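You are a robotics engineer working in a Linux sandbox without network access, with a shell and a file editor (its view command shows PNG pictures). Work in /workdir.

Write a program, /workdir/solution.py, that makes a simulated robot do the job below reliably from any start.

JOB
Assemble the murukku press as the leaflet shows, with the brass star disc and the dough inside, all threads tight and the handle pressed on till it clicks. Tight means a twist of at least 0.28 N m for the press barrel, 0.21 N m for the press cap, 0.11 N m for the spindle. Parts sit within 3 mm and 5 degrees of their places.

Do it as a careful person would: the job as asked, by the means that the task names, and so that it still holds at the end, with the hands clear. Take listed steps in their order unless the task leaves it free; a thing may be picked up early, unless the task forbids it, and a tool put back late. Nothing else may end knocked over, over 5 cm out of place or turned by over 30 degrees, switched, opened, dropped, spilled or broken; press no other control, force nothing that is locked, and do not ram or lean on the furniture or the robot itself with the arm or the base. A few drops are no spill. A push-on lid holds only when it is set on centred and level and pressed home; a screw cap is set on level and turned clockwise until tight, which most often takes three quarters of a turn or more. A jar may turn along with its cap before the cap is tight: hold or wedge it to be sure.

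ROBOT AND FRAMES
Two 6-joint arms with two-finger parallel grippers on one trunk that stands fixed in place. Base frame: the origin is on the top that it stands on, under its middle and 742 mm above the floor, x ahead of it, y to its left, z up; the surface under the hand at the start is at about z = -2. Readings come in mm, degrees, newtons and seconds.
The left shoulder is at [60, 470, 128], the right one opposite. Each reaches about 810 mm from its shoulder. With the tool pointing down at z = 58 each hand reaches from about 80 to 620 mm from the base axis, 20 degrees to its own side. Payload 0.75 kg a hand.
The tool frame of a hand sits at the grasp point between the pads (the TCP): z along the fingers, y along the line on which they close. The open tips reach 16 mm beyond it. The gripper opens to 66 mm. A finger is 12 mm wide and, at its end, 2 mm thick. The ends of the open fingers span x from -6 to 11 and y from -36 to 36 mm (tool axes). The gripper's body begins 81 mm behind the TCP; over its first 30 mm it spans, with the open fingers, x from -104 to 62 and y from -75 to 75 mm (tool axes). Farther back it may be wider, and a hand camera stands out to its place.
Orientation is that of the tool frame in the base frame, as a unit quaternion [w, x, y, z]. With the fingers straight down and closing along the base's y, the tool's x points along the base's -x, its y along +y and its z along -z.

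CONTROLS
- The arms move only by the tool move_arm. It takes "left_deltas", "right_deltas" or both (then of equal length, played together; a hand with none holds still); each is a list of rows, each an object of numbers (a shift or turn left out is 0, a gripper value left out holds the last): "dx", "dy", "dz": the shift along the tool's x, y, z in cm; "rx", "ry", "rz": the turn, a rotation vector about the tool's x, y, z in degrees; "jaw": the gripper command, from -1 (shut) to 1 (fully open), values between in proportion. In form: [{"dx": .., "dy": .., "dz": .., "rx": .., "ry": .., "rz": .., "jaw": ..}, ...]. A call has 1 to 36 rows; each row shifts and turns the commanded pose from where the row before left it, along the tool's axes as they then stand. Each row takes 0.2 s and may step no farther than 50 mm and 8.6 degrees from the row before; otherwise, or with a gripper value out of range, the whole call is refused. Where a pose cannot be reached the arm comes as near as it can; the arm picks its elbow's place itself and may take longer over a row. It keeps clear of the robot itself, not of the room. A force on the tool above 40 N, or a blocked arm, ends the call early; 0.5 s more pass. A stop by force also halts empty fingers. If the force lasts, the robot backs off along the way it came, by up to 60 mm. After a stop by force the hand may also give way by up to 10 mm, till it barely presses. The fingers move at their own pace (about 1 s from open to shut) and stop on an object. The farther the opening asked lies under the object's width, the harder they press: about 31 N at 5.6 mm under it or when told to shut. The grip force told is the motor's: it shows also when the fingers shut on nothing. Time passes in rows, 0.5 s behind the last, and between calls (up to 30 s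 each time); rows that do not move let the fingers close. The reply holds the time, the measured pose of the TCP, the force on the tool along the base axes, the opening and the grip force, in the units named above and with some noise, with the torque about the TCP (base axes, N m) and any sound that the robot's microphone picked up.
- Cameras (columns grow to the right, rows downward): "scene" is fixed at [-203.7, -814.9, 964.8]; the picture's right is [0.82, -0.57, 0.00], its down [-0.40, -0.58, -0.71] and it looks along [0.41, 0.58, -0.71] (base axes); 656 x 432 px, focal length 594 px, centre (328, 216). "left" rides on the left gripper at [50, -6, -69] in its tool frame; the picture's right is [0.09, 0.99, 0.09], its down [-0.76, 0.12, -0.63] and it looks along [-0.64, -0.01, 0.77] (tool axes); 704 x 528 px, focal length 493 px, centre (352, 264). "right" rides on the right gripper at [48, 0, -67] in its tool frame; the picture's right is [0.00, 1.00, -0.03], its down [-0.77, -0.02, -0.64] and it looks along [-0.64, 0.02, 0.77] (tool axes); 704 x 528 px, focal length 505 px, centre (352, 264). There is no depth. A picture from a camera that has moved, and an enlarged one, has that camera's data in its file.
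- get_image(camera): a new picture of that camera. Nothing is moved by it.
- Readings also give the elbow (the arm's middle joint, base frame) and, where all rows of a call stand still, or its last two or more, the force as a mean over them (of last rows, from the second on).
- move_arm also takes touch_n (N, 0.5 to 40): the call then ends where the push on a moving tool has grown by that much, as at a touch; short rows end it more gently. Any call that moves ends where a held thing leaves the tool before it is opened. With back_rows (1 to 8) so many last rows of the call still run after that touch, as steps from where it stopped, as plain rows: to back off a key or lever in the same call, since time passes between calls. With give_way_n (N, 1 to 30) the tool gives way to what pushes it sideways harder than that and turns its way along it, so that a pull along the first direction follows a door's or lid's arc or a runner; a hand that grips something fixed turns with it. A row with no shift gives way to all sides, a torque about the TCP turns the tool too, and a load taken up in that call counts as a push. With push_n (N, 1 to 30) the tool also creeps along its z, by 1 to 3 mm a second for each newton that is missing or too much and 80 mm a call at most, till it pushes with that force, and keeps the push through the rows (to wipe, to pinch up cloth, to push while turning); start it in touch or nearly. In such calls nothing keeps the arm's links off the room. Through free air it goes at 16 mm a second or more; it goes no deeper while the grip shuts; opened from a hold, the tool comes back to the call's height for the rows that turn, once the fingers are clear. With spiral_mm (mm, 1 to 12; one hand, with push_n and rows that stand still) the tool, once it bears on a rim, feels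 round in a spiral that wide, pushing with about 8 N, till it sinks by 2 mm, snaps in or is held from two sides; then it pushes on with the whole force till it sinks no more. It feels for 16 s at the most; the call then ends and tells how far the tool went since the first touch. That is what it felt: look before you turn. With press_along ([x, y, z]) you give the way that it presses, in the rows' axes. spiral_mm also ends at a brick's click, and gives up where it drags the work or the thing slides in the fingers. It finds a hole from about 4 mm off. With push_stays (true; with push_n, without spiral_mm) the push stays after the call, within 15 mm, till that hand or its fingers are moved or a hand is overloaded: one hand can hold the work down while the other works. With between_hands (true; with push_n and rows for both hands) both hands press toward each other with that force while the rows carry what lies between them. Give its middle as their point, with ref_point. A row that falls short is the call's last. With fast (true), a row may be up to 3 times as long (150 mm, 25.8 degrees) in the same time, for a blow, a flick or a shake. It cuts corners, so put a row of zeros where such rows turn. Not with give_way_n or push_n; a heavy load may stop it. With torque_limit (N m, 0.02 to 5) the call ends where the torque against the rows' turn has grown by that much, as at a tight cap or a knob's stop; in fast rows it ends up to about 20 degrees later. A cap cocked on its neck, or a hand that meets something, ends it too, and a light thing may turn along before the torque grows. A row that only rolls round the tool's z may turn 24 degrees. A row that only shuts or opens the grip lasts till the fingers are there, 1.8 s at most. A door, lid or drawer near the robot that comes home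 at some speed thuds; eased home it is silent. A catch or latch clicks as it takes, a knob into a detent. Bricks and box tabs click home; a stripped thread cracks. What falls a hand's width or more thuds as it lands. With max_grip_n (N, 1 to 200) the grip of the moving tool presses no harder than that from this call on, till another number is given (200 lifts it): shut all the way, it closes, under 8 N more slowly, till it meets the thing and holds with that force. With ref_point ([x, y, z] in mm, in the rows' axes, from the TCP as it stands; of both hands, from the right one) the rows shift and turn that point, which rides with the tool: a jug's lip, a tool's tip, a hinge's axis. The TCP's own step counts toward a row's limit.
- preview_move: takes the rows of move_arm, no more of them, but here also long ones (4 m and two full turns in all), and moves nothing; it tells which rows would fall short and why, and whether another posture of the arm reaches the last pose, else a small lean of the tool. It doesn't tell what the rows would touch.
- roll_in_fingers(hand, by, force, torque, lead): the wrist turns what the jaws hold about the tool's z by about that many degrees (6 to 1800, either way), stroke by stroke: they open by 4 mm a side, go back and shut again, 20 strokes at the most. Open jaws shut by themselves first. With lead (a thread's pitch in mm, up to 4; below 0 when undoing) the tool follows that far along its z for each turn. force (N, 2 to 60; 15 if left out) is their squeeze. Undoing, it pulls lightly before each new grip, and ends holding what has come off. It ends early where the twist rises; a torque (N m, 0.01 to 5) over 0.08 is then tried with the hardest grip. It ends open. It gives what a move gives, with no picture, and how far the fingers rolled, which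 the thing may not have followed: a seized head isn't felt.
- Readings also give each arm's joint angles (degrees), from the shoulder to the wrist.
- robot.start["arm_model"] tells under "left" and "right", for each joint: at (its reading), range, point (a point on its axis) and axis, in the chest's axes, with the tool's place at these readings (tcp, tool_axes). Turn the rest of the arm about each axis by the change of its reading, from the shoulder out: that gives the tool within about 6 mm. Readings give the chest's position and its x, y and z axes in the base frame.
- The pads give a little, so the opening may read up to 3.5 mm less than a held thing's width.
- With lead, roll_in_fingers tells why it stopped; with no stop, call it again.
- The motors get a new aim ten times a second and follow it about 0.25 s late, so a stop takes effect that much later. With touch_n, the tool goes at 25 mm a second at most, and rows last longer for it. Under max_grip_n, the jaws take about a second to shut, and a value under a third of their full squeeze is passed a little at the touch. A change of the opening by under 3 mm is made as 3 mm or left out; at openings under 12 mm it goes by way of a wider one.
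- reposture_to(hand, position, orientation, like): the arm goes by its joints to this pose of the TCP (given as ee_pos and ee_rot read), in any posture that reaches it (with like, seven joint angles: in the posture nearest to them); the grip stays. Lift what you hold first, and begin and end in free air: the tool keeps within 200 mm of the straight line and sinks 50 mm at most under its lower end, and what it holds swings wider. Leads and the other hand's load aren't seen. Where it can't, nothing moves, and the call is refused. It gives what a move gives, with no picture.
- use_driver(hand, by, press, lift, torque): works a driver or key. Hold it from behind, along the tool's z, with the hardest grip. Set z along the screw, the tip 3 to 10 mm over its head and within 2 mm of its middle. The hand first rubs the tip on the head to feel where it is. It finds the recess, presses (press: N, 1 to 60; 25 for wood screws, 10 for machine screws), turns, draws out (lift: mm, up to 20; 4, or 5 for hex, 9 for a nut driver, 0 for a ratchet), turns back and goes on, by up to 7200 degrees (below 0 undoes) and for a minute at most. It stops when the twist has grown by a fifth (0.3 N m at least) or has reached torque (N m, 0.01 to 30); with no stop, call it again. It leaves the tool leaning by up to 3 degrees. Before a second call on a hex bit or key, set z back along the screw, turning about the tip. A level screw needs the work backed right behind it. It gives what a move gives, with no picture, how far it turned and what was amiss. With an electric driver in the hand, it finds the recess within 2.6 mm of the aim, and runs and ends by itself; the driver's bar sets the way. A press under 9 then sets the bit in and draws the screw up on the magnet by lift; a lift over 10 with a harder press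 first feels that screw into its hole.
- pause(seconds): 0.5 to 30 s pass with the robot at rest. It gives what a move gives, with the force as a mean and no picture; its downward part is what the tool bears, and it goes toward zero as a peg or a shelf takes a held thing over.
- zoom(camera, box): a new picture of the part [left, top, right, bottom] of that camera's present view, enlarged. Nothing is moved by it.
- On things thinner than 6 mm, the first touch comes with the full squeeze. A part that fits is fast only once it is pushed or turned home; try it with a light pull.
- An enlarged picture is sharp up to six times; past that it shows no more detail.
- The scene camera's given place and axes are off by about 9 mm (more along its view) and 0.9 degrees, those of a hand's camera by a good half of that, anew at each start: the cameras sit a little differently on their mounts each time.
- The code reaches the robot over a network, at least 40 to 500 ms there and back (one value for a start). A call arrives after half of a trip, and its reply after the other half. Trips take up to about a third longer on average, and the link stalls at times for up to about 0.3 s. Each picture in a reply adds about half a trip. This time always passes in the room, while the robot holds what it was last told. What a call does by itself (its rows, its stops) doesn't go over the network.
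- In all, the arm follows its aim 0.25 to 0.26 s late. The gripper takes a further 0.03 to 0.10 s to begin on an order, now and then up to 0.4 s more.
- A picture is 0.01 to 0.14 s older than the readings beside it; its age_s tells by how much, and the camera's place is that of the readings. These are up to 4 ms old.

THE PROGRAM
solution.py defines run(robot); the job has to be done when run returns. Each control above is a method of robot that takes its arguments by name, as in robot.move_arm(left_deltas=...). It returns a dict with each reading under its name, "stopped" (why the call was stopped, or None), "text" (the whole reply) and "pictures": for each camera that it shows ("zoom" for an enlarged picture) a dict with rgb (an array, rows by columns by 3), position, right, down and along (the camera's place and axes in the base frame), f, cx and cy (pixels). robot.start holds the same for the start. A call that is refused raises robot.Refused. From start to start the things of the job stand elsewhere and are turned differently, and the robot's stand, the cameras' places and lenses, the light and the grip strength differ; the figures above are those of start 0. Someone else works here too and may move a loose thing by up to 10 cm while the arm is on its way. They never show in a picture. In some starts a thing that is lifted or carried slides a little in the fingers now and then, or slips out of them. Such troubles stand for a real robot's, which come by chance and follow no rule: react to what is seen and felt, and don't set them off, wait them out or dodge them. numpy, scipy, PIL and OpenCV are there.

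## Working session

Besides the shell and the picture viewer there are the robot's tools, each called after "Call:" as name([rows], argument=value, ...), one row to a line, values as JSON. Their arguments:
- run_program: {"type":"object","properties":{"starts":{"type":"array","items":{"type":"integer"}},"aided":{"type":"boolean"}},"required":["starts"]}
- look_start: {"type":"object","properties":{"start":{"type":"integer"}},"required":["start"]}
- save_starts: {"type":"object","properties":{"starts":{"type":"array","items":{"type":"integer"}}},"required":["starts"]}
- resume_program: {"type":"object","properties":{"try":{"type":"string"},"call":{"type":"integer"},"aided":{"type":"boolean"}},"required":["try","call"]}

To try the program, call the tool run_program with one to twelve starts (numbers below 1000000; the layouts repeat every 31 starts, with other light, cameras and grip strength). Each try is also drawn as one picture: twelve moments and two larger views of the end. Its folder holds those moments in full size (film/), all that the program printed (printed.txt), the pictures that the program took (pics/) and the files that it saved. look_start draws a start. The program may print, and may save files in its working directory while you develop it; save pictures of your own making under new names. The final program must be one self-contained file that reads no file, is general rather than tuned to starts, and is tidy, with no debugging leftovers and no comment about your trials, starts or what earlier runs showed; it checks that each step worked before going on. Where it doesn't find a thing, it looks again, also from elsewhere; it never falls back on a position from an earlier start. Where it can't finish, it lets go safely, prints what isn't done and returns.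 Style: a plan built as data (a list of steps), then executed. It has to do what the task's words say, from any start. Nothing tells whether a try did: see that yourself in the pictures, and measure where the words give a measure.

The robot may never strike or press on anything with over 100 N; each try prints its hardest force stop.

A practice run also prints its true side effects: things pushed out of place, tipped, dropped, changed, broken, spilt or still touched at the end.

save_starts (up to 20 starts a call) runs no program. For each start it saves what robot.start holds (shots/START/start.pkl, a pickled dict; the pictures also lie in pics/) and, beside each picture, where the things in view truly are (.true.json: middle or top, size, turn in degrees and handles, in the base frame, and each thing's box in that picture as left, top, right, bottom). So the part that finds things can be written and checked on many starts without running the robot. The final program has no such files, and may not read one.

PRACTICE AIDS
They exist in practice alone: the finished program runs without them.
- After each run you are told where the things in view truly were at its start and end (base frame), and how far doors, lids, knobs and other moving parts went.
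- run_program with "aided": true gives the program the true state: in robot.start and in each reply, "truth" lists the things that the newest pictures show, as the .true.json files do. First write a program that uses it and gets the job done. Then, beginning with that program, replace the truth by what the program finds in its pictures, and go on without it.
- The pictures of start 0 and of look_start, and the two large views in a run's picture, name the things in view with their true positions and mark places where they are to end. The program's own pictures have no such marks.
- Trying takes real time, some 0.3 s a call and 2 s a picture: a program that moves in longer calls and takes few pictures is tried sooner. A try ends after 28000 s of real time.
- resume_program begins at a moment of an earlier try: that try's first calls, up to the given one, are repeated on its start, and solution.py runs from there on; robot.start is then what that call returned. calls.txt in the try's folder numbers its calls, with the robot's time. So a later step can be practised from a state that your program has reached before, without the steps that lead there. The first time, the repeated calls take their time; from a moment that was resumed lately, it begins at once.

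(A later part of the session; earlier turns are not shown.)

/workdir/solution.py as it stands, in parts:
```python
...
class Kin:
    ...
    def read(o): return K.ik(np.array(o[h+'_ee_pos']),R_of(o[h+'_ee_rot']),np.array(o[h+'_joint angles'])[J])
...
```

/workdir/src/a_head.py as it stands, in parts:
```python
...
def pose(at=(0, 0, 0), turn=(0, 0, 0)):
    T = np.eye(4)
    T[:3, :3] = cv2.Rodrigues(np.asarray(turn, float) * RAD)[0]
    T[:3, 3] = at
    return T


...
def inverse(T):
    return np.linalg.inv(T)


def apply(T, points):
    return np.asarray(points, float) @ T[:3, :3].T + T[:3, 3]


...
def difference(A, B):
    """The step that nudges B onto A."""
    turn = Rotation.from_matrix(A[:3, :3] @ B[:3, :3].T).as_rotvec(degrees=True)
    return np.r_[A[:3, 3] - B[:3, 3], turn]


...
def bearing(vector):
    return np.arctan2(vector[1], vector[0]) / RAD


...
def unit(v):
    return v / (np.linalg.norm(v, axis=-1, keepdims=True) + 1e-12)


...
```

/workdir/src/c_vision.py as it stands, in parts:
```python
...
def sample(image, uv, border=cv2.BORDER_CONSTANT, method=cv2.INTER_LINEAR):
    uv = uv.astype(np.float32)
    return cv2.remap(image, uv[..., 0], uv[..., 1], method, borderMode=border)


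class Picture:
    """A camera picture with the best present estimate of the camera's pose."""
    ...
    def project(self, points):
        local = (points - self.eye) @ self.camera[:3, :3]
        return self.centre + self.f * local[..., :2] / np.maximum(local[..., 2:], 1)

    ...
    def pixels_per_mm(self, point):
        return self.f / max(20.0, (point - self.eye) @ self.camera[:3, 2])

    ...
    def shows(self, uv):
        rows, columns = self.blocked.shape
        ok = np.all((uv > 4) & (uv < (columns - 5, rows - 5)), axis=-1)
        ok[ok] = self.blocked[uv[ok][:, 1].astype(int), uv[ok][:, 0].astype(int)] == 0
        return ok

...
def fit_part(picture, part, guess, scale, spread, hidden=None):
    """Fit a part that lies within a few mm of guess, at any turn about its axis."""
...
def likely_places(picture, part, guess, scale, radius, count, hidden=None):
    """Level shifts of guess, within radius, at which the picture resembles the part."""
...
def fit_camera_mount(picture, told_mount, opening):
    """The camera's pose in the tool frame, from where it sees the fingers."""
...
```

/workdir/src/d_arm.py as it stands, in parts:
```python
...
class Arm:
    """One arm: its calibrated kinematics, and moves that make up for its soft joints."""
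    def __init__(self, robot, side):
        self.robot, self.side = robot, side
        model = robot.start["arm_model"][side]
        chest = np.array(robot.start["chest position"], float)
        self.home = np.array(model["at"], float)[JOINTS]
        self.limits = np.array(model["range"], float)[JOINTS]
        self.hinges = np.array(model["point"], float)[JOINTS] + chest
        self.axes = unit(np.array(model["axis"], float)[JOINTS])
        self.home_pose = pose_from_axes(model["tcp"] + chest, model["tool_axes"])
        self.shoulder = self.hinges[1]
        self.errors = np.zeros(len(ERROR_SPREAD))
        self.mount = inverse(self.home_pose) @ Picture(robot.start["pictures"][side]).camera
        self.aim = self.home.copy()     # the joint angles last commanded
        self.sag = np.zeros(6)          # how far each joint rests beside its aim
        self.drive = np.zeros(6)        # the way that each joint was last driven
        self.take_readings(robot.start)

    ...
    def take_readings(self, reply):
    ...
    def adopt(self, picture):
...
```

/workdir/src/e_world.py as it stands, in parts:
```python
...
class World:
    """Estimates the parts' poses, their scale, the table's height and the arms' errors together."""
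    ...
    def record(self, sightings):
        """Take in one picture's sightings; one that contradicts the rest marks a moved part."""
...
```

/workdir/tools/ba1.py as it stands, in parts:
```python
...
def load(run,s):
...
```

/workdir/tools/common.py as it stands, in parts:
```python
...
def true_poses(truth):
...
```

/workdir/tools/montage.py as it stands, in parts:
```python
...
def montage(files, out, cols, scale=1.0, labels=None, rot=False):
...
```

```bash
cd /workdir && cat src/e_world.py tools/lib.py tools/common.py tools/montage.py
```

```text
# --------------------------------------------------------------------- world

PICTURE_SLACK = np.array([0.3, 0.3, 0.3, 0.06, 0.06, 0.06])     # what the arm's model leaves unexplained
SIGHTING_SLACK = np.array([0.2, 0.3, 0.3, 0.003])               # model errors: height, tilts, size
MOVED_COST = 60.0


@dataclass(eq=False)
class Placement:
    """A part during a time in which it stays put."""
    part: Part
    pose: np.ndarray
    laid_out: bool          # it still stands level at its usual height
    sightings: list = field(default_factory=list)

    @property
    def at(self):
        return self.pose[:3, 3]


class World:
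    """Estimates the parts' poses, their scale, the table's height and the arms' errors together."""

    def __init__(self, arms):
        self.arms = arms
        self.table, self.scale = -4.0, 1.0
        self.placements = []
        self.current = {}
        self.cost = 0.0

    def forget(self, part):
        """The part is about to be moved."""
        self.current.pop(part, None)

    def record(self, sightings):
        """Take in one picture's sightings; one that contradicts the rest marks a moved part."""
        if not sightings:
            return
        known = [part for part in sightings if part in self.current]
        for part, sighting in sightings.items():
            if part not in known:
                self.begin_placement(part, sighting.pose)
            self.current[part].sightings.append(sighting)
        allowed = self.cost + MOVED_COST + 10 * len(sightings)
        while self.adjust() > allowed and known:
            part = min(known, key=self.cost_without_newest)
            known.remove(part)
            sighting = self.current[part].sightings.pop()
            self.begin_placement(part, sighting.pose).sightings.append(sighting)

    def begin_placement(self, part, T):
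        first = all(placement.part is not part for placement in self.placements)
        self.current[part] = Placement(part, T, first)
        self.placements.append(self.current[part])
        return self.current[part]

    def cost_without_newest(self, part):
        sightings = self.current[part].sightings
        newest = sightings.pop()
        cost = self.adjust()
        sightings.append(newest)
        return cost

    def adjust(self):
        """Bundle adjustment over all sightings; returns the remaining cost."""
        pictures = list(dict.fromkeys(s.picture for p in self.placements for s in p.sightings))
        slots, size = {}, 2
        for owner in [*self.arms, *self.placements, *pictures]:
            width = len(ERROR_SPREAD) if isinstance(owner, Arm) else 6
            slots[owner] = np.arange(size, size + width)
            size += width
        for _ in range(8):
            normal, pull, cost = np.zeros((size, size)), np.zeros(size), 0.0
            for columns, jacobian, miss in self.conditions(slots, pictures):
                normal[np.ix_(columns, columns)] += jacobian.T @ jacobian
                pull[columns] += jacobian.T @ miss
                cost += miss @ miss
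            step = np.linalg.solve(normal + 1e-4 * np.eye(size), pull)
            self.table += step[0]
            self.scale += step[1]
            for arm in self.arms:
                arm.errors = arm.errors + step[slots[arm]]
            for placement in self.placements:
                placement.pose = nudged(placement.pose, step[slots[placement]])
            for picture in pictures:
                picture.slack = picture.slack + step[slots[picture]]
            self.cost = cost - step @ pull
            if step @ pull < 0.5:
                break
        for picture in pictures:
            picture.camera = nudged(picture.arm.camera_at(picture.q)[0], picture.slack)
        return self.cost

    def conditions(self, slots, pictures):
        """Weighted linear conditions (columns, jacobian, miss) on a step of all unknowns."""
        def prior(columns, miss, spread):
            return columns, np.diag(1 / np.asarray(spread, float)), np.asarray(miss) / spread

        yield prior([0, 1], [-4 - self.table, 1 - self.scale], (6, 0.06))
        for arm in self.arms:
            yield prior(slots[arm], -arm.errors, ERROR_SPREAD)
        camera_steps = {}
        for picture in pictures:
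            camera, camera_steps[picture] = picture.arm.camera_at(picture.q)
            picture.camera = nudged(camera, picture.slack)
            yield prior(slots[picture], -picture.slack, PICTURE_SLACK)
        for placement in self.placements:
            own = slots[placement]
            lean = 10 if not placement.laid_out else 1.0 if placement.part is SPINDLE else 0.1
            yield prior(own[3:], np.cross(placement.pose[:3, 2], UP) / RAD, (lean, lean, 5))
            if placement.laid_out:
                gap = self.table + placement.part.rest - placement.at[2]
                yield [0, own[2]], np.array([[-2.0, 2.0]]), np.array([2 * gap])
            for sighting in placement.sightings:
                picture = sighting.picture
                by_part, by_camera, by_scale, miss = self.edge_conditions(placement, sighting)
                yield (np.r_[own, slots[picture], slots[picture.arm], 1],
                       np.c_[by_part, by_camera, by_camera @ camera_steps[picture], by_scale], miss)

    def edge_conditions(self, placement, sighting):
        """A sighting's edges boiled down to seven conditions, allowing for model errors."""
        picture, root = sighting.picture, np.sqrt(sighting.weights)[:, None]
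        points = self.facing_like(placement, sighting)
        miss = ((sighting.uv - picture.project(points)) * sighting.normals).sum(1) * root[:, 0]
        rate = picture.edge_gradient(points, sighting.normals) * root

        def about(origin):
            return np.c_[rate, np.cross(points - origin, rate) * RAD, ((points - origin) * rate).sum(1)]

        by_part, by_camera, central = about(placement.at), -about(picture.eye), about(points.mean(0))
        basis = np.linalg.qr(central)[0].T
        errors = basis @ central[:, [2, 3, 4, 6]] * SIGHTING_SLACK
        whiten = np.linalg.solve(np.linalg.cholesky(np.eye(7) + errors @ errors.T), basis)
        return whiten @ by_part[:, :6], whiten @ by_camera[:, :6], whiten @ by_part[:, 6] / self.scale, whiten @ miss

    def facing_like(self, placement, sighting):
        """The sighting's points on the placed part, turned by its symmetry to face as they did."""
        turn = bearing(placement.pose[:3, :3].T @ sighting.pose[:3, 0])
        if placement.part.period:
            turn -= wrapped(turn, placement.part.period)
        return apply(placement.pose @ spun(turn), self.scale * sighting.points)


import os
os.environ['OMP_NUM_THREADS']='1';os.environ['OPENBLAS_NUM_THREADS']='1'
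import sys,glob,pickle,time,json
sys.path.insert(0,'/workdir/tools')
from montage import montage
for _f in sorted(glob.glob('/workdir/src/[a-j]_*.py')): exec(compile(open(_f).read(),_f,'exec'))
exec(open('/workdir/tools/common.py').read())
np.set_printoptions(suppress=True,linewidth=200,precision=2)
TN={'tripod':'press tripod','star disc':'star disc','barrel':'press barrel','dough':'dough roll','piston':'piston','cap':'press cap','spindle':'spindle','handle':'wooden handle'}
def true_poses(truth):
    T={t['name']:t for t in truth};out={}
    for p in PARTS:
        t=T.get(TN[p.name])
        if t is None: continue
        P=pose([*t['centre'][:2],t['foot_top_z'][0]],(0,0,t['yaw']))
        if p is TRIPOD: P=P@pose((0,-18.2*t['size'][0]/146.7,0))
        out[p]=P
    return out
def draw(im,pic,part,T,s,col=(0,255,255),r=0):
    P,_=part.outline(apply(inverse(T),pic.eye)/s)
    for u in pic.project(apply(T,s*P)).clip(-9,2000):
        cv2.circle(im,(int(round(u[0])),int(round(u[1]))),r,col,-1)
    return im
import sys
from PIL import Image, ImageDraw
def montage(files, out, cols, scale=1.0, labels=None, rot=False):
    ims=[Image.open(f).convert('RGB') if isinstance(f,str) else Image.fromarray(f) for f in files]
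    if rot: ims=[i.rotate(180) for i in ims]
    ims=[i.resize((int(i.width*scale),int(i.height*scale)),Image.LANCZOS) for i in ims]
    w=max(i.width for i in ims);h=max(i.height for i in ims)
    rows=(len(ims)+cols-1)//cols
    M=Image.new('RGB',(w*cols,h*rows))
    d=ImageDraw.Draw(M)
    for k,i in enumerate(ims):
        M.paste(i,((k%cols)*w,(k//cols)*h))
        l=labels[k] if labels else (files[k][-34:] if isinstance(files[k],str) else str(k))
        d.text(((k%cols)*w+3,(k//cols)*h+3),l,fill=(255,255,0))
    M.save(out)
if __name__=='__main__':
    montage(sys.argv[4:],sys.argv[1],int(sys.argv[2]),float(sys.argv[3]))
```

```bash
cd /workdir && ls runs/003_start2/pics runs/005_start2/pics | head -80; cat solution.py; python tools/montage.py tmp/m.png 4 0.6 runs/003_start2/pics/00[1-8]_zoom.png
```

```text
runs/003_start2/pics:
000_left.json
000_left.png
000_right.json
000_right.png
000_scene.json
000_scene.png
001_zoom.json
001_zoom.png
002_zoom.json
002_zoom.png
003_zoom.json
003_zoom.png
004_zoom.json
004_zoom.png
005_zoom.json
005_zoom.png
006_zoom.json
006_zoom.png
007_zoom.json
007_zoom.png
008_zoom.json
008_zoom.png
009_zoom.json
009_zoom.png
010_zoom.json
010_zoom.png

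runs/005_start2/pics:
000_left.json
000_left.png
000_right.json
000_right.png
000_scene.json
000_scene.png
013_right.json
013_right.png
021_right.json
021_right.png
032_right.json
032_right.png
041_right.json
041_right.png
052_right.json
052_right.png
060_right.json
060_right.png
071_right.json
071_right.png
079_right.json
079_right.png
090_right.json
090_right.png
099_right.json
099_right.png
110_right.json
110_right.png
118_right.json
118_right.png
120_right.json
120_right.png
122_right.json
122_right.png
125_right.json
125_right.png
127_right.json
127_right.png
129_right.json
129_right.png
132_right.json
132_right.png
134_right.json
134_right.png
136_right.json
136_right.png
139_right.json
139_right.png
141_right.json
141_right.png
143_right.json
import numpy as np, pickle, time
from scipy.spatial.transform import Rotation as Rot
def R_of(q): return Rot.from_quat([q[1],q[2],q[3],q[0]]).as_matrix()
DOWN=np.diag([-1.,1,-1])
def Rz(d): return Rot.from_euler('z',d,degrees=True).as_matrix()
def Ry(d): return Rot.from_euler('y',d,degrees=True).as_matrix()
def Rx(d): return Rot.from_euler('x',d,degrees=True).as_matrix()
def ortho(M):
    u,_,v=np.linalg.svd(M); return u@v
J=[0,1,3,4,5,6]
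class Kin:
    def __init__(s,m):
        s.at=np.array(m['at'])[J]; s.P=np.array(m['point'])[J]+[0,0,128]; s.A=np.array(m['axis'])[J]; s.A/=np.linalg.norm(s.A,axis=1)[:,None]
        s.p=np.array(m['tcp'])+[0,0,128]; s.R=ortho(np.array(m['tool_axes']).T)
    def fk(s,q,jac=False):
        R=np.eye(3);t=np.zeros(3);ax=[];pt=[]
        for a,p,d in zip(s.A,s.P,np.radians(q-s.at)):
            ax.append(R@a);pt.append(R@p+t)
            r=Rot.from_rotvec(a*d).as_matrix()
            t=t+R@(p-r@p);R=R@r
        p=R@s.p+t
        if jac:
            ax=np.array(ax);pt=np.array(pt)
            return p,R@s.R,np.r_[np.cross(ax,p-pt).T*np.pi/180,ax.T],ax,pt
        return p,R@s.R
    def ik(s,p,R,q):
        q=np.array(q,float)
        for _ in range(30):
            p0,R0,Jm,_,_=s.fk(q,True)
            e=np.r_[p-p0,Rot.from_matrix(R@R0.T).as_rotvec(degrees=True)]
            d=np.linalg.solve(Jm,e); q+=d*min(1,20/(abs(d).max()+1e-9))
            if abs(d).max()<1e-4:break
        return q
def rows_to(p0,R0,p1,R1,step=30,ang=7,jaw=None):
    rv=Rot.from_matrix(R0.T@R1).as_rotvec(degrees=True)
    n=max(1,int(np.ceil(np.linalg.norm(p1-p0)/step)),int(np.ceil(np.linalg.norm(rv)/ang)))
    rows=[];R=R0
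    for i in range(n):
        d=R.T@(p1-p0)/n/10; r=rv/n
        rows.append(dict(dx=d[0],dy=d[1],dz=d[2],rx=r[0],ry=r[1],rz=r[2]))
        R=R@Rot.from_rotvec(r,degrees=True).as_matrix()
    return rows
import sys
def run(robot):
    sys.stdout=open('out.txt','w')
    np.set_printoptions(suppress=True,linewidth=200,precision=2)
    s=robot.start;h='right'
    K=Kin(s['arm_model'][h])
    q=np.array(s[h+'_joint angles'])[J]
    def read(o): return K.ik(np.array(o[h+'_ee_pos']),R_of(o[h+'_ee_rot']),np.array(o[h+'_joint angles'])[J])
    def quat(R): return np.roll(Rot.from_matrix(R).as_quat(),1).tolist()
    R0=Rz(70)@DOWN;p0=np.array([190,-40,180.]);q0=K.ik(p0,R0,q)
    st={}
    def reset():
        o=robot.reposture_to(hand=h,position=p0.tolist(),orientation=quat(R0));st.update(aim=q0,q=read(o))
    def send(aims,**kw):
        rows=[]
        for a in aims:
            rows+=rows_to(*K.fk(st['aim']),*K.fk(a),step=48,ang=8.4);st['aim']=a
        o=robot.move_arm(right_deltas=rows,**kw);st['q']=read(o);return o
    def line(p1,n):
        p=K.fk(st['aim'])[0];return [K.ik(p+(np.array(p1)-p)*f,R0,st['aim']) for f in np.arange(1,n+1)/n]
    def show(tag,o): print(tag,o['time'],st['q']-st['aim'],o[h+'_ee_pos']-K.fk(st['aim'])[0],o[h+'_contact_force'])
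    def probe(tag):
        send(line(p0+[0,0,40],3));show(tag+' down',send(line(p0,6)));send(line(p0-[0,0,40],3));show(tag+' up  ',send(line(p0,6)))
    reset();probe('first');probe('again')
    for i in range(4): show('zero',send([q0]*(1+5*i)))
    probe('zeros')
    for i in range(14): show('step-2',send(line(p0-[0,0,2*i+2],1)))
    for i in range(14): show('step+2',send(line(p0-[0,0,26-2*i],1)))
    probe('steps')
    for i in range(4): show('dith',send([q0+np.array([.6,2,1,1,1,1])*f*(-1)**k for k,f in enumerate(np.linspace(1,0,12))]))
    probe('dither');reset()
    for i in range(4): show('dith lin',send([K.ik(p0+np.array([5,5,20])*f*(-1)**k,R0,q0) for k,f in enumerate(np.linspace(1,0,12))]))
    probe('dither lin');reset()
    for i in range(4): show('tiny',send(line(p0+[0,0,3],30)+[q0]))
    probe('tiny');reset()
    sys.stdout.flush()
```

View /workdir/tmp/m.png

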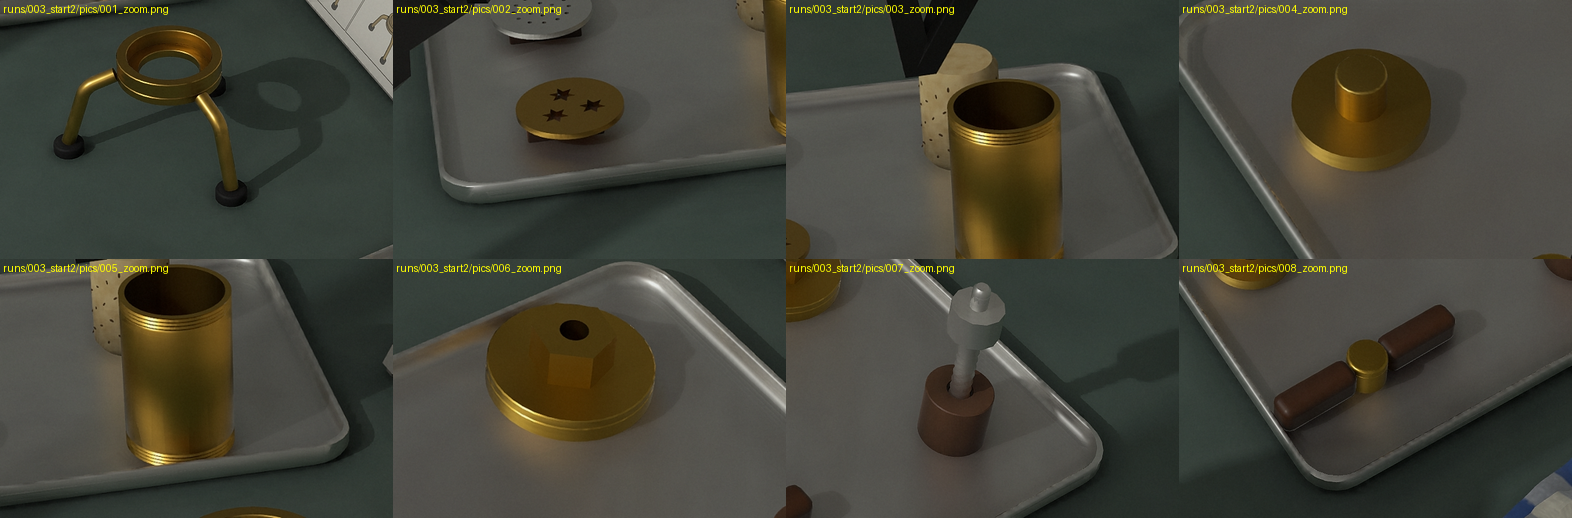

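View /workdir/start0/pics/000_scene.png

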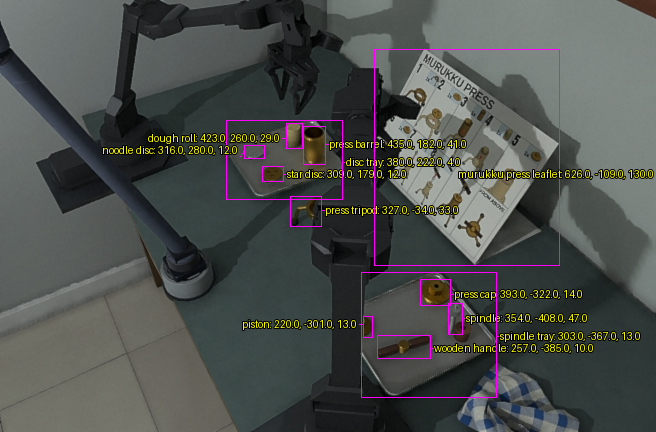

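```bash
cd /workdir && cat > tmp/t1.py <<'E'
exec(open('/workdir/tools/lib.py').read())
L=pickle.load(open('runs/005_start2/log.pkl','rb'))
print(len(L),[ (l.get('tag'),list(l.get('pictures',{}))) for l in L])
print(L[1].keys())
ims=[l['pictures'][k]['rgb'] for l in L if l.get('tag')=='cal' for k in l['pictures']]
montage(ims[:16],'tmp/m.png',4,0.55)
for t in L[0]['truth']: print(t)
E
python tmp/t1.py
```

```text
141 [(None, ['scene', 'right', 'left']), ('', []), ('', []), ('fric0', []), ('fric0', []), ('fric0', []), ('fric0', []), ('fric0', []), ('fric0', []), ('fric0', []), ('fric0', ['right']), ('fric0', []), ('fric0', []), ('fric0', []), ('fric0', []), ('fric0', []), ('fric0', ['right']), ('fric1', []), ('fric1', []), ('fric1', []), ('fric1', []), ('fric1', []), ('fric1', []), ('fric1', []), ('fric1', ['right']), ('fric1', []), ('fric1', []), ('fric1', []), ('fric1', []), ('fric1', []), ('fric1', ['right']), ('fric2', []), ('fric2', []), ('fric2', []), ('fric2', []), ('fric2', []), ('fric2', []), ('fric2', []), ('fric2', ['right']), ('fric2', []), ('fric2', []), ('fric2', []), ('fric2', []), ('fric2', []), ('fric2', ['right']), ('fric3', []), ('fric3', []), ('fric3', []), ('fric3', []), ('fric3', []), ('fric3', []), ('fric3', []), ('fric3', ['right']), ('fric3', []), ('fric3', []), ('fric3', []), ('fric3', []), ('fric3', []), ('fric3', ['right']), ('fric4', []), ('fric4', []), ('fric4', []), ('fric4', []), ('fric4', []), ('fric4', []), ('fric4', []), ('fric4', ['right']), ('fric4', []), ('fric4', []), ('fric4', []), ('fric4', []), ('fric4', []), ('fric4', ['right']), ('fric5', []), ('fric5', []), ('fric5', []), ('fric5', []), ('fric5', []), ('fric5', []), ('fric5', []), ('fric5', ['right']), ('fric5', []), ('fric5', []), ('fric5', []), ('fric5', []), ('fric5', []),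 ('fric5', ['right']), ('jaw', ['right']), ('jaw', ['right']), ('jaw', ['right']), ('jaw', ['right']), ('cal', ['right']), ('cal', ['right']), ('cal', ['right']), ('cal', ['right']), ('cal', ['right']), ('cal', ['right']), ('cal', ['right']), ('cal', ['right']), ('cal', ['right']), ('cal', ['right']), ('cal', ['right']), ('cal', ['right']), ('cal', ['right']), ('cal', ['right']), ('cal', ['right']), ('cal', ['right']), ('cal', ['right']), ('cal', ['right']), ('cal', ['right']), ('cal', ['right']), ('cal', ['right']), ('cal', ['right']), ('', []), ('jaw', ['left']), ('jaw', ['left']), ('jaw', ['left']), ('jaw', ['left']), ('cal', ['left']), ('cal', ['left']), ('cal', ['left']), ('cal', ['left']), ('cal', ['left']), ('cal', ['left']), ('cal', ['left']), ('cal', ['left']), ('cal', ['left']), ('cal', ['left']), ('cal', ['left']), ('cal', ['left']), ('cal', ['left']), ('cal', ['left']), ('cal', ['left']), ('cal', ['left']), ('cal', ['left']), ('cal', ['left']), ('cal', ['left']), ('cal', ['left']), ('cal', ['left']), ('cal', ['left']), ('', [])]
dict_keys(['stopped', 'text', 'time', 'left_ee_pos', 'left_ee_rot', 'left_contact_force', 'left_ft_torque', 'left_opening', 'left_grip_force', 'left_joint angles', 'left_elbow', 'right_ee_pos', 'right_ee_rot', 'right_contact_force', 'right_ft_torque', 'right_opening', 'right_grip_force', 'right_joint angles', 'right_elbow', "left joints allow a turn about the tool's z of", 'chest position', 'chest axes', 'truth', 'pictures', 'cmd', 'tag'])
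{'name': 'press tripod', 'centre': [351.0, -43.0, 29.0], 'size': [145.0, 128.0, 76.0], 'yaw': -161.0, 'tilt': 0, 'foot_top_z': [-9.0, 67.0]}
{'name': 'star disc', 'centre': [242.0, 211.0, 5.0], 'size': [54.0, 54.0, 3.0], 'yaw': 101.0, 'tilt': 0, 'foot_top_z': [4.0, 7.0]}
{'name': 'dough roll', 'centre': [367.0, 288.0, 24.0], 'size': [42.0, 42.0, 57.0], 'yaw': 29.0, 'tilt': 0, 'foot_top_z': [-5.0, 53.0]}
{'name': 'piston', 'centre': [285.0, -291.0, 7.0], 'size': [48.0, 48.0, 24.0], 'yaw': 103.0, 'tilt': 0, 'foot_top_z': [-5.0, 19.0]}
{'name': 'press barrel', 'centre': [366.0, 183.0, 37.0], 'size': [55.0, 55.0, 84.0], 'yaw': -47.0, 'tilt': 0, 'foot_top_z': [-5.0, 79.0]}
{'name': 'press cap', 'centre': [419.0, -227.0, 9.0], 'size': [63.0, 63.0, 27.0], 'yaw': 124.0, 'tilt': 0, 'foot_top_z': [-5.0, 22.0]}
{'name': 'spindle', 'centre': [458.0, -344.0, 44.0], 'size': [24.0, 24.0, 97.0], 'yaw': -40.0, 'tilt': 0, 'foot_top_z': [-5.0, 92.0]}
{'name': 'wooden handle', 'centre': [320.0, -383.0, 4.0], 'size': [110.0, 22.0, 18.0], 'yaw': -164.0, 'tilt': 0, 'foot_top_z': [-5.0, 13.0]}
{'name': 'disc tray', 'centre': [315.0, 259.0, -2.0], 'size': [220.0, 278.0, 12.0], 'yaw': -93.0, 'tilt': 0, 'foot_top_z': [-9.0, 4.0]}
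{'name': 'noodle disc', 'centre': [243.0, 313.0, 5.0], 'size': [54.0, 54.0, 3.0], 'yaw': -93.0, 'tilt': 0, 'foot_top_z': [4.0, 7.0]}
{'name': 'murukku press leaflet', 'centre': [604.0, 23.0, 124.0], 'size': [420.0, 193.0, 265.0], 'yaw': -84.0, 'tilt': 0, 'foot_top_z': [-9.0, 257.0]}
{'name': 'spindle tray', 'centre': [373.0, -309.0, 8.0], 'size': [217.0, 256.0, 34.0], 'yaw': -76.0, 'tilt': 0, 'foot_top_z': [-9.0, 25.0]}
```

View /workdir/tmp/m.png

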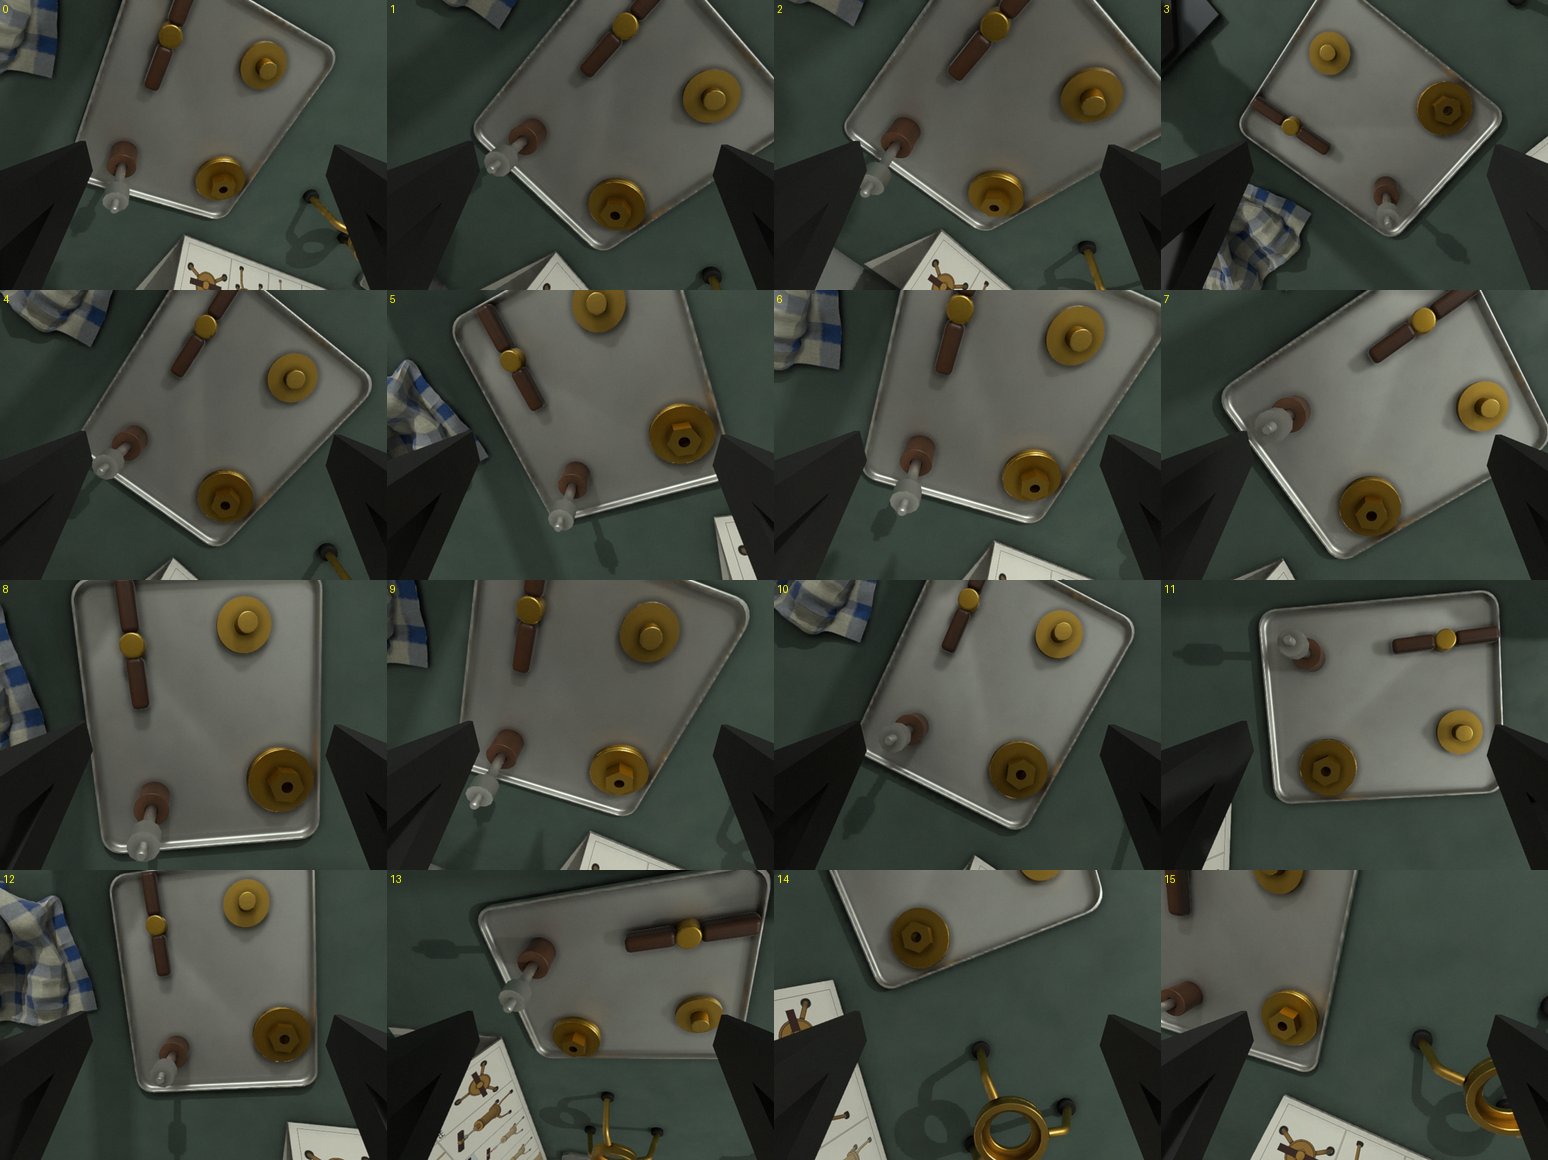

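```bash
cd /workdir && python - <<'E'
import re
s=open('src/d_arm.py').read()
s=s.replace('''        self.mount = inverse(self.home_pose) @ Picture(robot.start["pictures"][side]).camera
''','''        self.mount = inverse(self.home_pose) @ Picture(robot.start["pictures"][side]).camera
''')
open('src/d_arm.py','w').write(s)
E
cat > tools/offline.py <<'E'
exec(open('/workdir/tools/lib.py').read())
class FakeRobot:
    def __init__(s,start): s.start=start
def build(st,tags=('cal',),verbose=True,limit=99):
    L=pickle.load(open(f'/workdir/runs/005_start{st}/log.pkl','rb'))
    rb=FakeRobot(L[0]); arms={h:Arm(rb,h) for h in('left','right')}
    for h,a in arms.items():
        a.mount,ql=fit_camera_mount(Picture(L[0]['pictures'][h]),a.mount,a.opening)
        if verbose: print(h,'mount',a.mount[:3,3],ql)
    W=World(list(arms.values())); TP=true_poses(L[0]['truth'])
    pics=[]
    for l in [L[0]]+[l for l in L if l.get('tag') in tags]:
        for h in l['pictures']:
            if h=='scene': continue
            a=arms[h]; a.take_readings(l); p=a.adopt(Picture(l['pictures'][h])); pics.append(p)
            if sum(x.arm is a for x in pics)>limit: continue
            S={};t0=time.time()
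            for part,T in TP.items():
                g=W.current[part].pose if part in W.current else T
                best=None
                for c in likely_places(p,part,g,W.scale,30,1):
                    f=fit_part(p,part,c,W.scale,(10,10,10,2,2,10))
                    if f and f.in_view>0.6 and f.quality>0.55: S[part]=f
            t1=time.time();n=len(W.placements)
            W.record(S)
            if verbose: print(h,' '.join(f'{k.name}:{v.quality:.2f}' for k,v in S.items()),'| cost %.1f s %.3f tab %.1f new %d  t %.2f %.2f'%(W.cost,W.scale,W.table,len(W.placements)-n,t1-t0,time.time()-t1))
    return W,arms,pics,TP
if __name__=='__main__':
    W,arms,pics,TP=build(int(sys.argv[1]))
    for a in arms.values(): print(a.errors)
    for p in W.placements: print(p.part.name,len(p.sightings),difference(p.pose,TP[p.part]))
E
python tools/offline.py 2
```

```text
left mount [ 50.52  -0.22 -66.61] 0.9859154929577465
right mount [ 47.56   1.51 -50.  ] 0.9827586206896551
right tripod:0.75 piston:0.93 cap:0.90 | cost 4.9 s 0.973 tab -4.6 new 3  t 0.25 0.00
left barrel:0.97 dough:0.71 | cost 10.2 s 0.972 tab -4.6 new 2  t 0.08 0.01
right piston:0.98 cap:0.85 spindle:0.74 | cost 17.9 s 0.978 tab -4.8 new 1  t 0.20 0.01
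right piston:0.92 cap:0.89 spindle:0.76 handle:0.56 | cost 24.5 s 0.983 tab -7.3 new 1  t 0.21 0.01
right piston:0.97 cap:0.84 spindle:0.79 | cost 30.8 s 0.983 tab -7.3 new 0  t 0.20 0.01
right piston:0.98 cap:0.97 spindle:0.72 handle:0.64 | cost 118.3 s 0.981 tab -6.7 new 0  t 0.19 0.02
right piston:0.88 cap:0.85 spindle:0.81 | cost 124.2 s 0.981 tab -7.1 new 0  t 0.20 0.02
right piston:0.94 cap:0.89 spindle:0.77 handle:0.66 | cost 160.4 s 0.981 tab -7.1 new 0  t 0.21 0.02
right piston:0.96 cap:0.85 spindle:0.80 | cost 167.5 s 0.982 tab -7.2 new 0  t 0.21 0.02
right piston:0.92 cap:0.89 spindle:0.72 | cost 171.7 s 0.982 tab -7.4 new 0  t 0.21 0.02
right piston:0.82 cap:0.87 spindle:0.81 | cost 177.5 s 0.983 tab -7.6 new 0  t 0.22 0.03
right piston:0.90 cap:0.95 spindle:0.87 handle:0.57 | cost 255.0 s 0.982 tab -7.2 new 0  t 0.22 0.03
right piston:0.87 cap:0.91 spindle:0.82 handle:0.56 | cost 284.1 s 0.982 tab -7.3 new 0  t 0.21 0.03
right piston:0.87 cap:0.90 spindle:0.82 | cost 291.2 s 0.983 tab -7.8 new 0  t 0.21 0.04
right piston:0.95 cap:0.94 spindle:0.75 | cost 294.3 s 0.983 tab -7.8 new 0  t 0.21 0.04
right piston:0.91 cap:0.94 spindle:0.76 handle:0.61 | cost 300.4 s 0.982 tab -7.6 new 1  t 0.38 0.24
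right tripod:0.74 cap:0.93 | cost 312.7 s 0.983 tab -7.8 new 0  t 0.23 0.04
right cap:0.91 | cost 315.7 s 0.983 tab -7.8 new 0  t 0.34 0.04
right tripod:0.85 cap:0.93 | cost 328.6 s 0.983 tab -7.7 new 0  t 0.25 0.04
right cap:0.89 | cost 328.6 s 0.983 tab -7.6 new 0  t 0.37 0.05
right tripod:0.73 cap:0.91 | cost 343.7 s 0.983 tab -7.6 new 0  t 0.30 0.05
right cap:0.93 | cost 343.5 s 0.984 tab -7.5 new 0  t 0.25 0.18
right cap:0.92 | cost 344.7 s 0.984 tab -7.5 new 0  t 0.36 0.18
right tripod:0.79 cap:0.92 | cost 349.0 s 0.984 tab -7.6 new 0  t 0.27 0.19
left barrel:0.97 dough:0.80 | cost 361.0 s 0.983 tab -7.9 new 0  t 0.15 0.20
left star disc:0.67 barrel:0.96 dough:0.74 | cost 363.4 s 0.983 tab -7.9 new 1  t 0.10 0.20
left barrel:0.91 dough:0.71 | cost 368.7 s 0.984 tab -8.0 new 0  t 0.10 0.21
left barrel:0.98 dough:0.74 | cost 371.1 s 0.984 tab -8.2 new 0  t 0.10 0.22
left star disc:0.59 barrel:0.96 dough:0.89 | cost 371.7 s 0.984 tab -8.1 new 1  t 0.11 1.11
left barrel:0.95 dough:0.80 | cost 375.5 s 0.984 tab -8.3 new 0  t 0.09 0.23
left star disc:0.60 barrel:0.94 dough:0.98 | cost 398.7 s 0.984 tab -8.3 new 0  t 0.09 0.24
left barrel:0.95 dough:0.86 | cost 400.4 s 0.984 tab -8.2 new 0  t 0.28 0.25
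left barrel:0.98 dough:0.72 | cost 402.1 s 0.984 tab -8.2 new 0  t 0.27 0.26
left barrel:0.95 dough:0.84 | cost 405.8 s 0.984 tab -8.2 new 0  t 0.14 0.26
left barrel:0.91 dough:0.76 | cost 409.7 s 0.984 tab -8.2 new 0  t 0.13 0.27
left star disc:0.67 barrel:0.94 dough:0.75 | cost 411.3 s 0.984 tab -8.2 new 1  t 0.10 1.37
left star disc:0.59 barrel:0.92 dough:0.88 | cost 418.0 s 0.984 tab -8.2 new 0  t 0.10 0.28
left star disc:0.58 dough:0.74 | cost 422.9 s 0.984 tab -8.2 new 0  t 0.12 0.29
left barrel:0.96 dough:0.82 | cost 425.6 s 0.984 tab -8.2 new 0  t 0.09 0.29
left star disc:0.68 barrel:0.99 | cost 427.5 s 0.984 tab -8.2 new 1  t 0.25 1.20
left barrel:0.95 | cost 428.8 s 0.984 tab -8.2 new 0  t 0.22 0.30
left tripod:0.94 star disc:0.60 barrel:0.92 | cost 443.5 s 0.984 tab -8.2 new 0  t 0.23 0.31
left barrel:0.95 dough:0.79 | cost 447.8 s 0.984 tab -8.2 new 0  t 0.26 0.32
left tripod:0.82 star disc:0.62 barrel:0.99 | cost 468.3 s 0.984 tab -8.3 new 0  t 0.24 0.33
left barrel:0.97 dough:0.77 | cost 473.2 s 0.984 tab -8.3 new 0  t 0.27 0.34
left barrel:0.96 | cost 476.3 s 0.984 tab -8.3 new 0  t 0.22 0.34
[ 1.35  0.07  0.05 -3.92 -0.69  3.33 -0.87  1.06  0.51  0.27 -0.02  0.04 -0.    0.02  0.11  0.06 -0.01]
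[ 0.65 -0.41  0.41  0.46 -1.96  0.18  0.87 -1.06 -0.03 -0.    0.1   0.41 -0.01  0.1  -0.03 -0.01  0.  ]
tripod 7 [-0.25  3.84  0.33  0.03 -0.    0.37]
piston 15 [  2.97   2.87   1.08  -0.05  -0.19 173.58]
cap 23 [ 2.13  4.92  0.96 -0.11  0.03  0.38]
barrel 22 [   0.41    3.85    0.42    0.06    0.04 -131.1 ]
dough 18 [ 0.45  4.02  0.54 -0.02 -0.08 92.44]
spindle 14 [   3.99    5.3     1.24    0.08   -0.05 -146.82]
handle 5 [ 4.37  3.15  0.01 -0.06  0.12 -0.44]
handle 1 [ 3.95  3.25 -0.63 -2.05  1.25  5.27]
star disc 1 [ -0.06   4.6    0.1   -0.01  -0.   -55.71]
star disc 2 [  0.83   4.89   1.63  -2.35   0.01 -35.65]
star disc 3 [  0.02   4.3   -0.59  -0.92  -0.34 -58.43]
star disc 3 [-0.1   4.33 -0.34  2.75 -0.98 -6.78]
```

```bash
cd /workdir && cat > tmp/t2.py <<'E'
__name__='x'
exec(open('/workdir/tools/offline.py').read())
out={}
for st in (2,11):
    W,arms,pics,TP=build(st,verbose=False)
    poses={}
    for part in PARTS:
        pl=[p for p in W.placements if p.part is part]
        if not pl: continue
        T=pl[0].pose
        if part in(DISC,HANDLE,TRIPOD): T=pose(T[:3,3],(0,0,bearing(TP[part][:3,0])))
        poses[part.name]=T
    out[st]=dict(scale=W.scale,poses=poses,pics=[dict(rgb=p.rgb,f=p.f,cx=p.centre[0]+.5,cy=p.centre[1]+.5,position=p.eye,right=p.camera[:3,0],down=p.camera[:3,1],along=p.camera[:3,2],blocked=p.blocked) for p in pics])
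    print(st,W.scale,W.table,list(poses))
pickle.dump(out,open('tmp/calpics.pkl','wb'))
E
python tmp/t2.py
cat > tmp/t3.py <<'E'
exec(open('/workdir/tools/lib.py').read())
D=pickle.load(open('tmp/calpics.pkl','rb'))
def rect(p,T,s,z,hx,hy,k):
    x,y=np.meshgrid(np.arange(-hx,hx,1/k),-np.arange(-hy,hy,1/k))
    uv=p.project(apply(T,s*np.dstack([x,y,0*x+z])))
    im=sample(p.rgb,uv,method=cv2.INTER_CUBIC)
    im=np.clip(im*1.5,0,255).astype(np.uint8)
    for g in range(-60,61,10):
        for h in range(-60,61,10): cv2.circle(im,(int((g+hx)*k),int((h+hy)*k)),1,(0,255,255),-1)
    return im
def best(st,name,n):
    d=D[st];T=d['poses'][name];P=[Picture(x) for x in d['pics']]
    P=[p for p in P if p.shows(p.project(apply(T,[[50,0,0],[-50,0,0],[0,20,0],[0,-20,0]]))).all()]
    P.sort(key=lambda p:-unit(p.eye-T[:3,3])[2]*p.pixels_per_mm(T[:3,3])**.3)
    return [(p,T,d['scale']) for p in P[:n]]
ims=[rect(*b,2.8,32,32,6) for st in D for b in best(st,'star disc',2)]
montage(ims,'tmp/m.png',4)
ims=[rect(*b,12,64,20,6) for st in D if 'handle' in D[st]['poses'] for b in best(st,'handle',4)]
montage(ims,'tmp/m2.png',2)
E
python tmp/t3.py
```

```text
2 0.9844915356913273 -8.32148269839447 ['tripod', 'star disc', 'barrel', 'dough', 'piston', 'cap', 'spindle', 'handle']
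11 1.079309719191421 -5.043981983160526 ['tripod', 'star disc', 'barrel', 'dough', 'piston', 'cap', 'spindle', 'handle']
```

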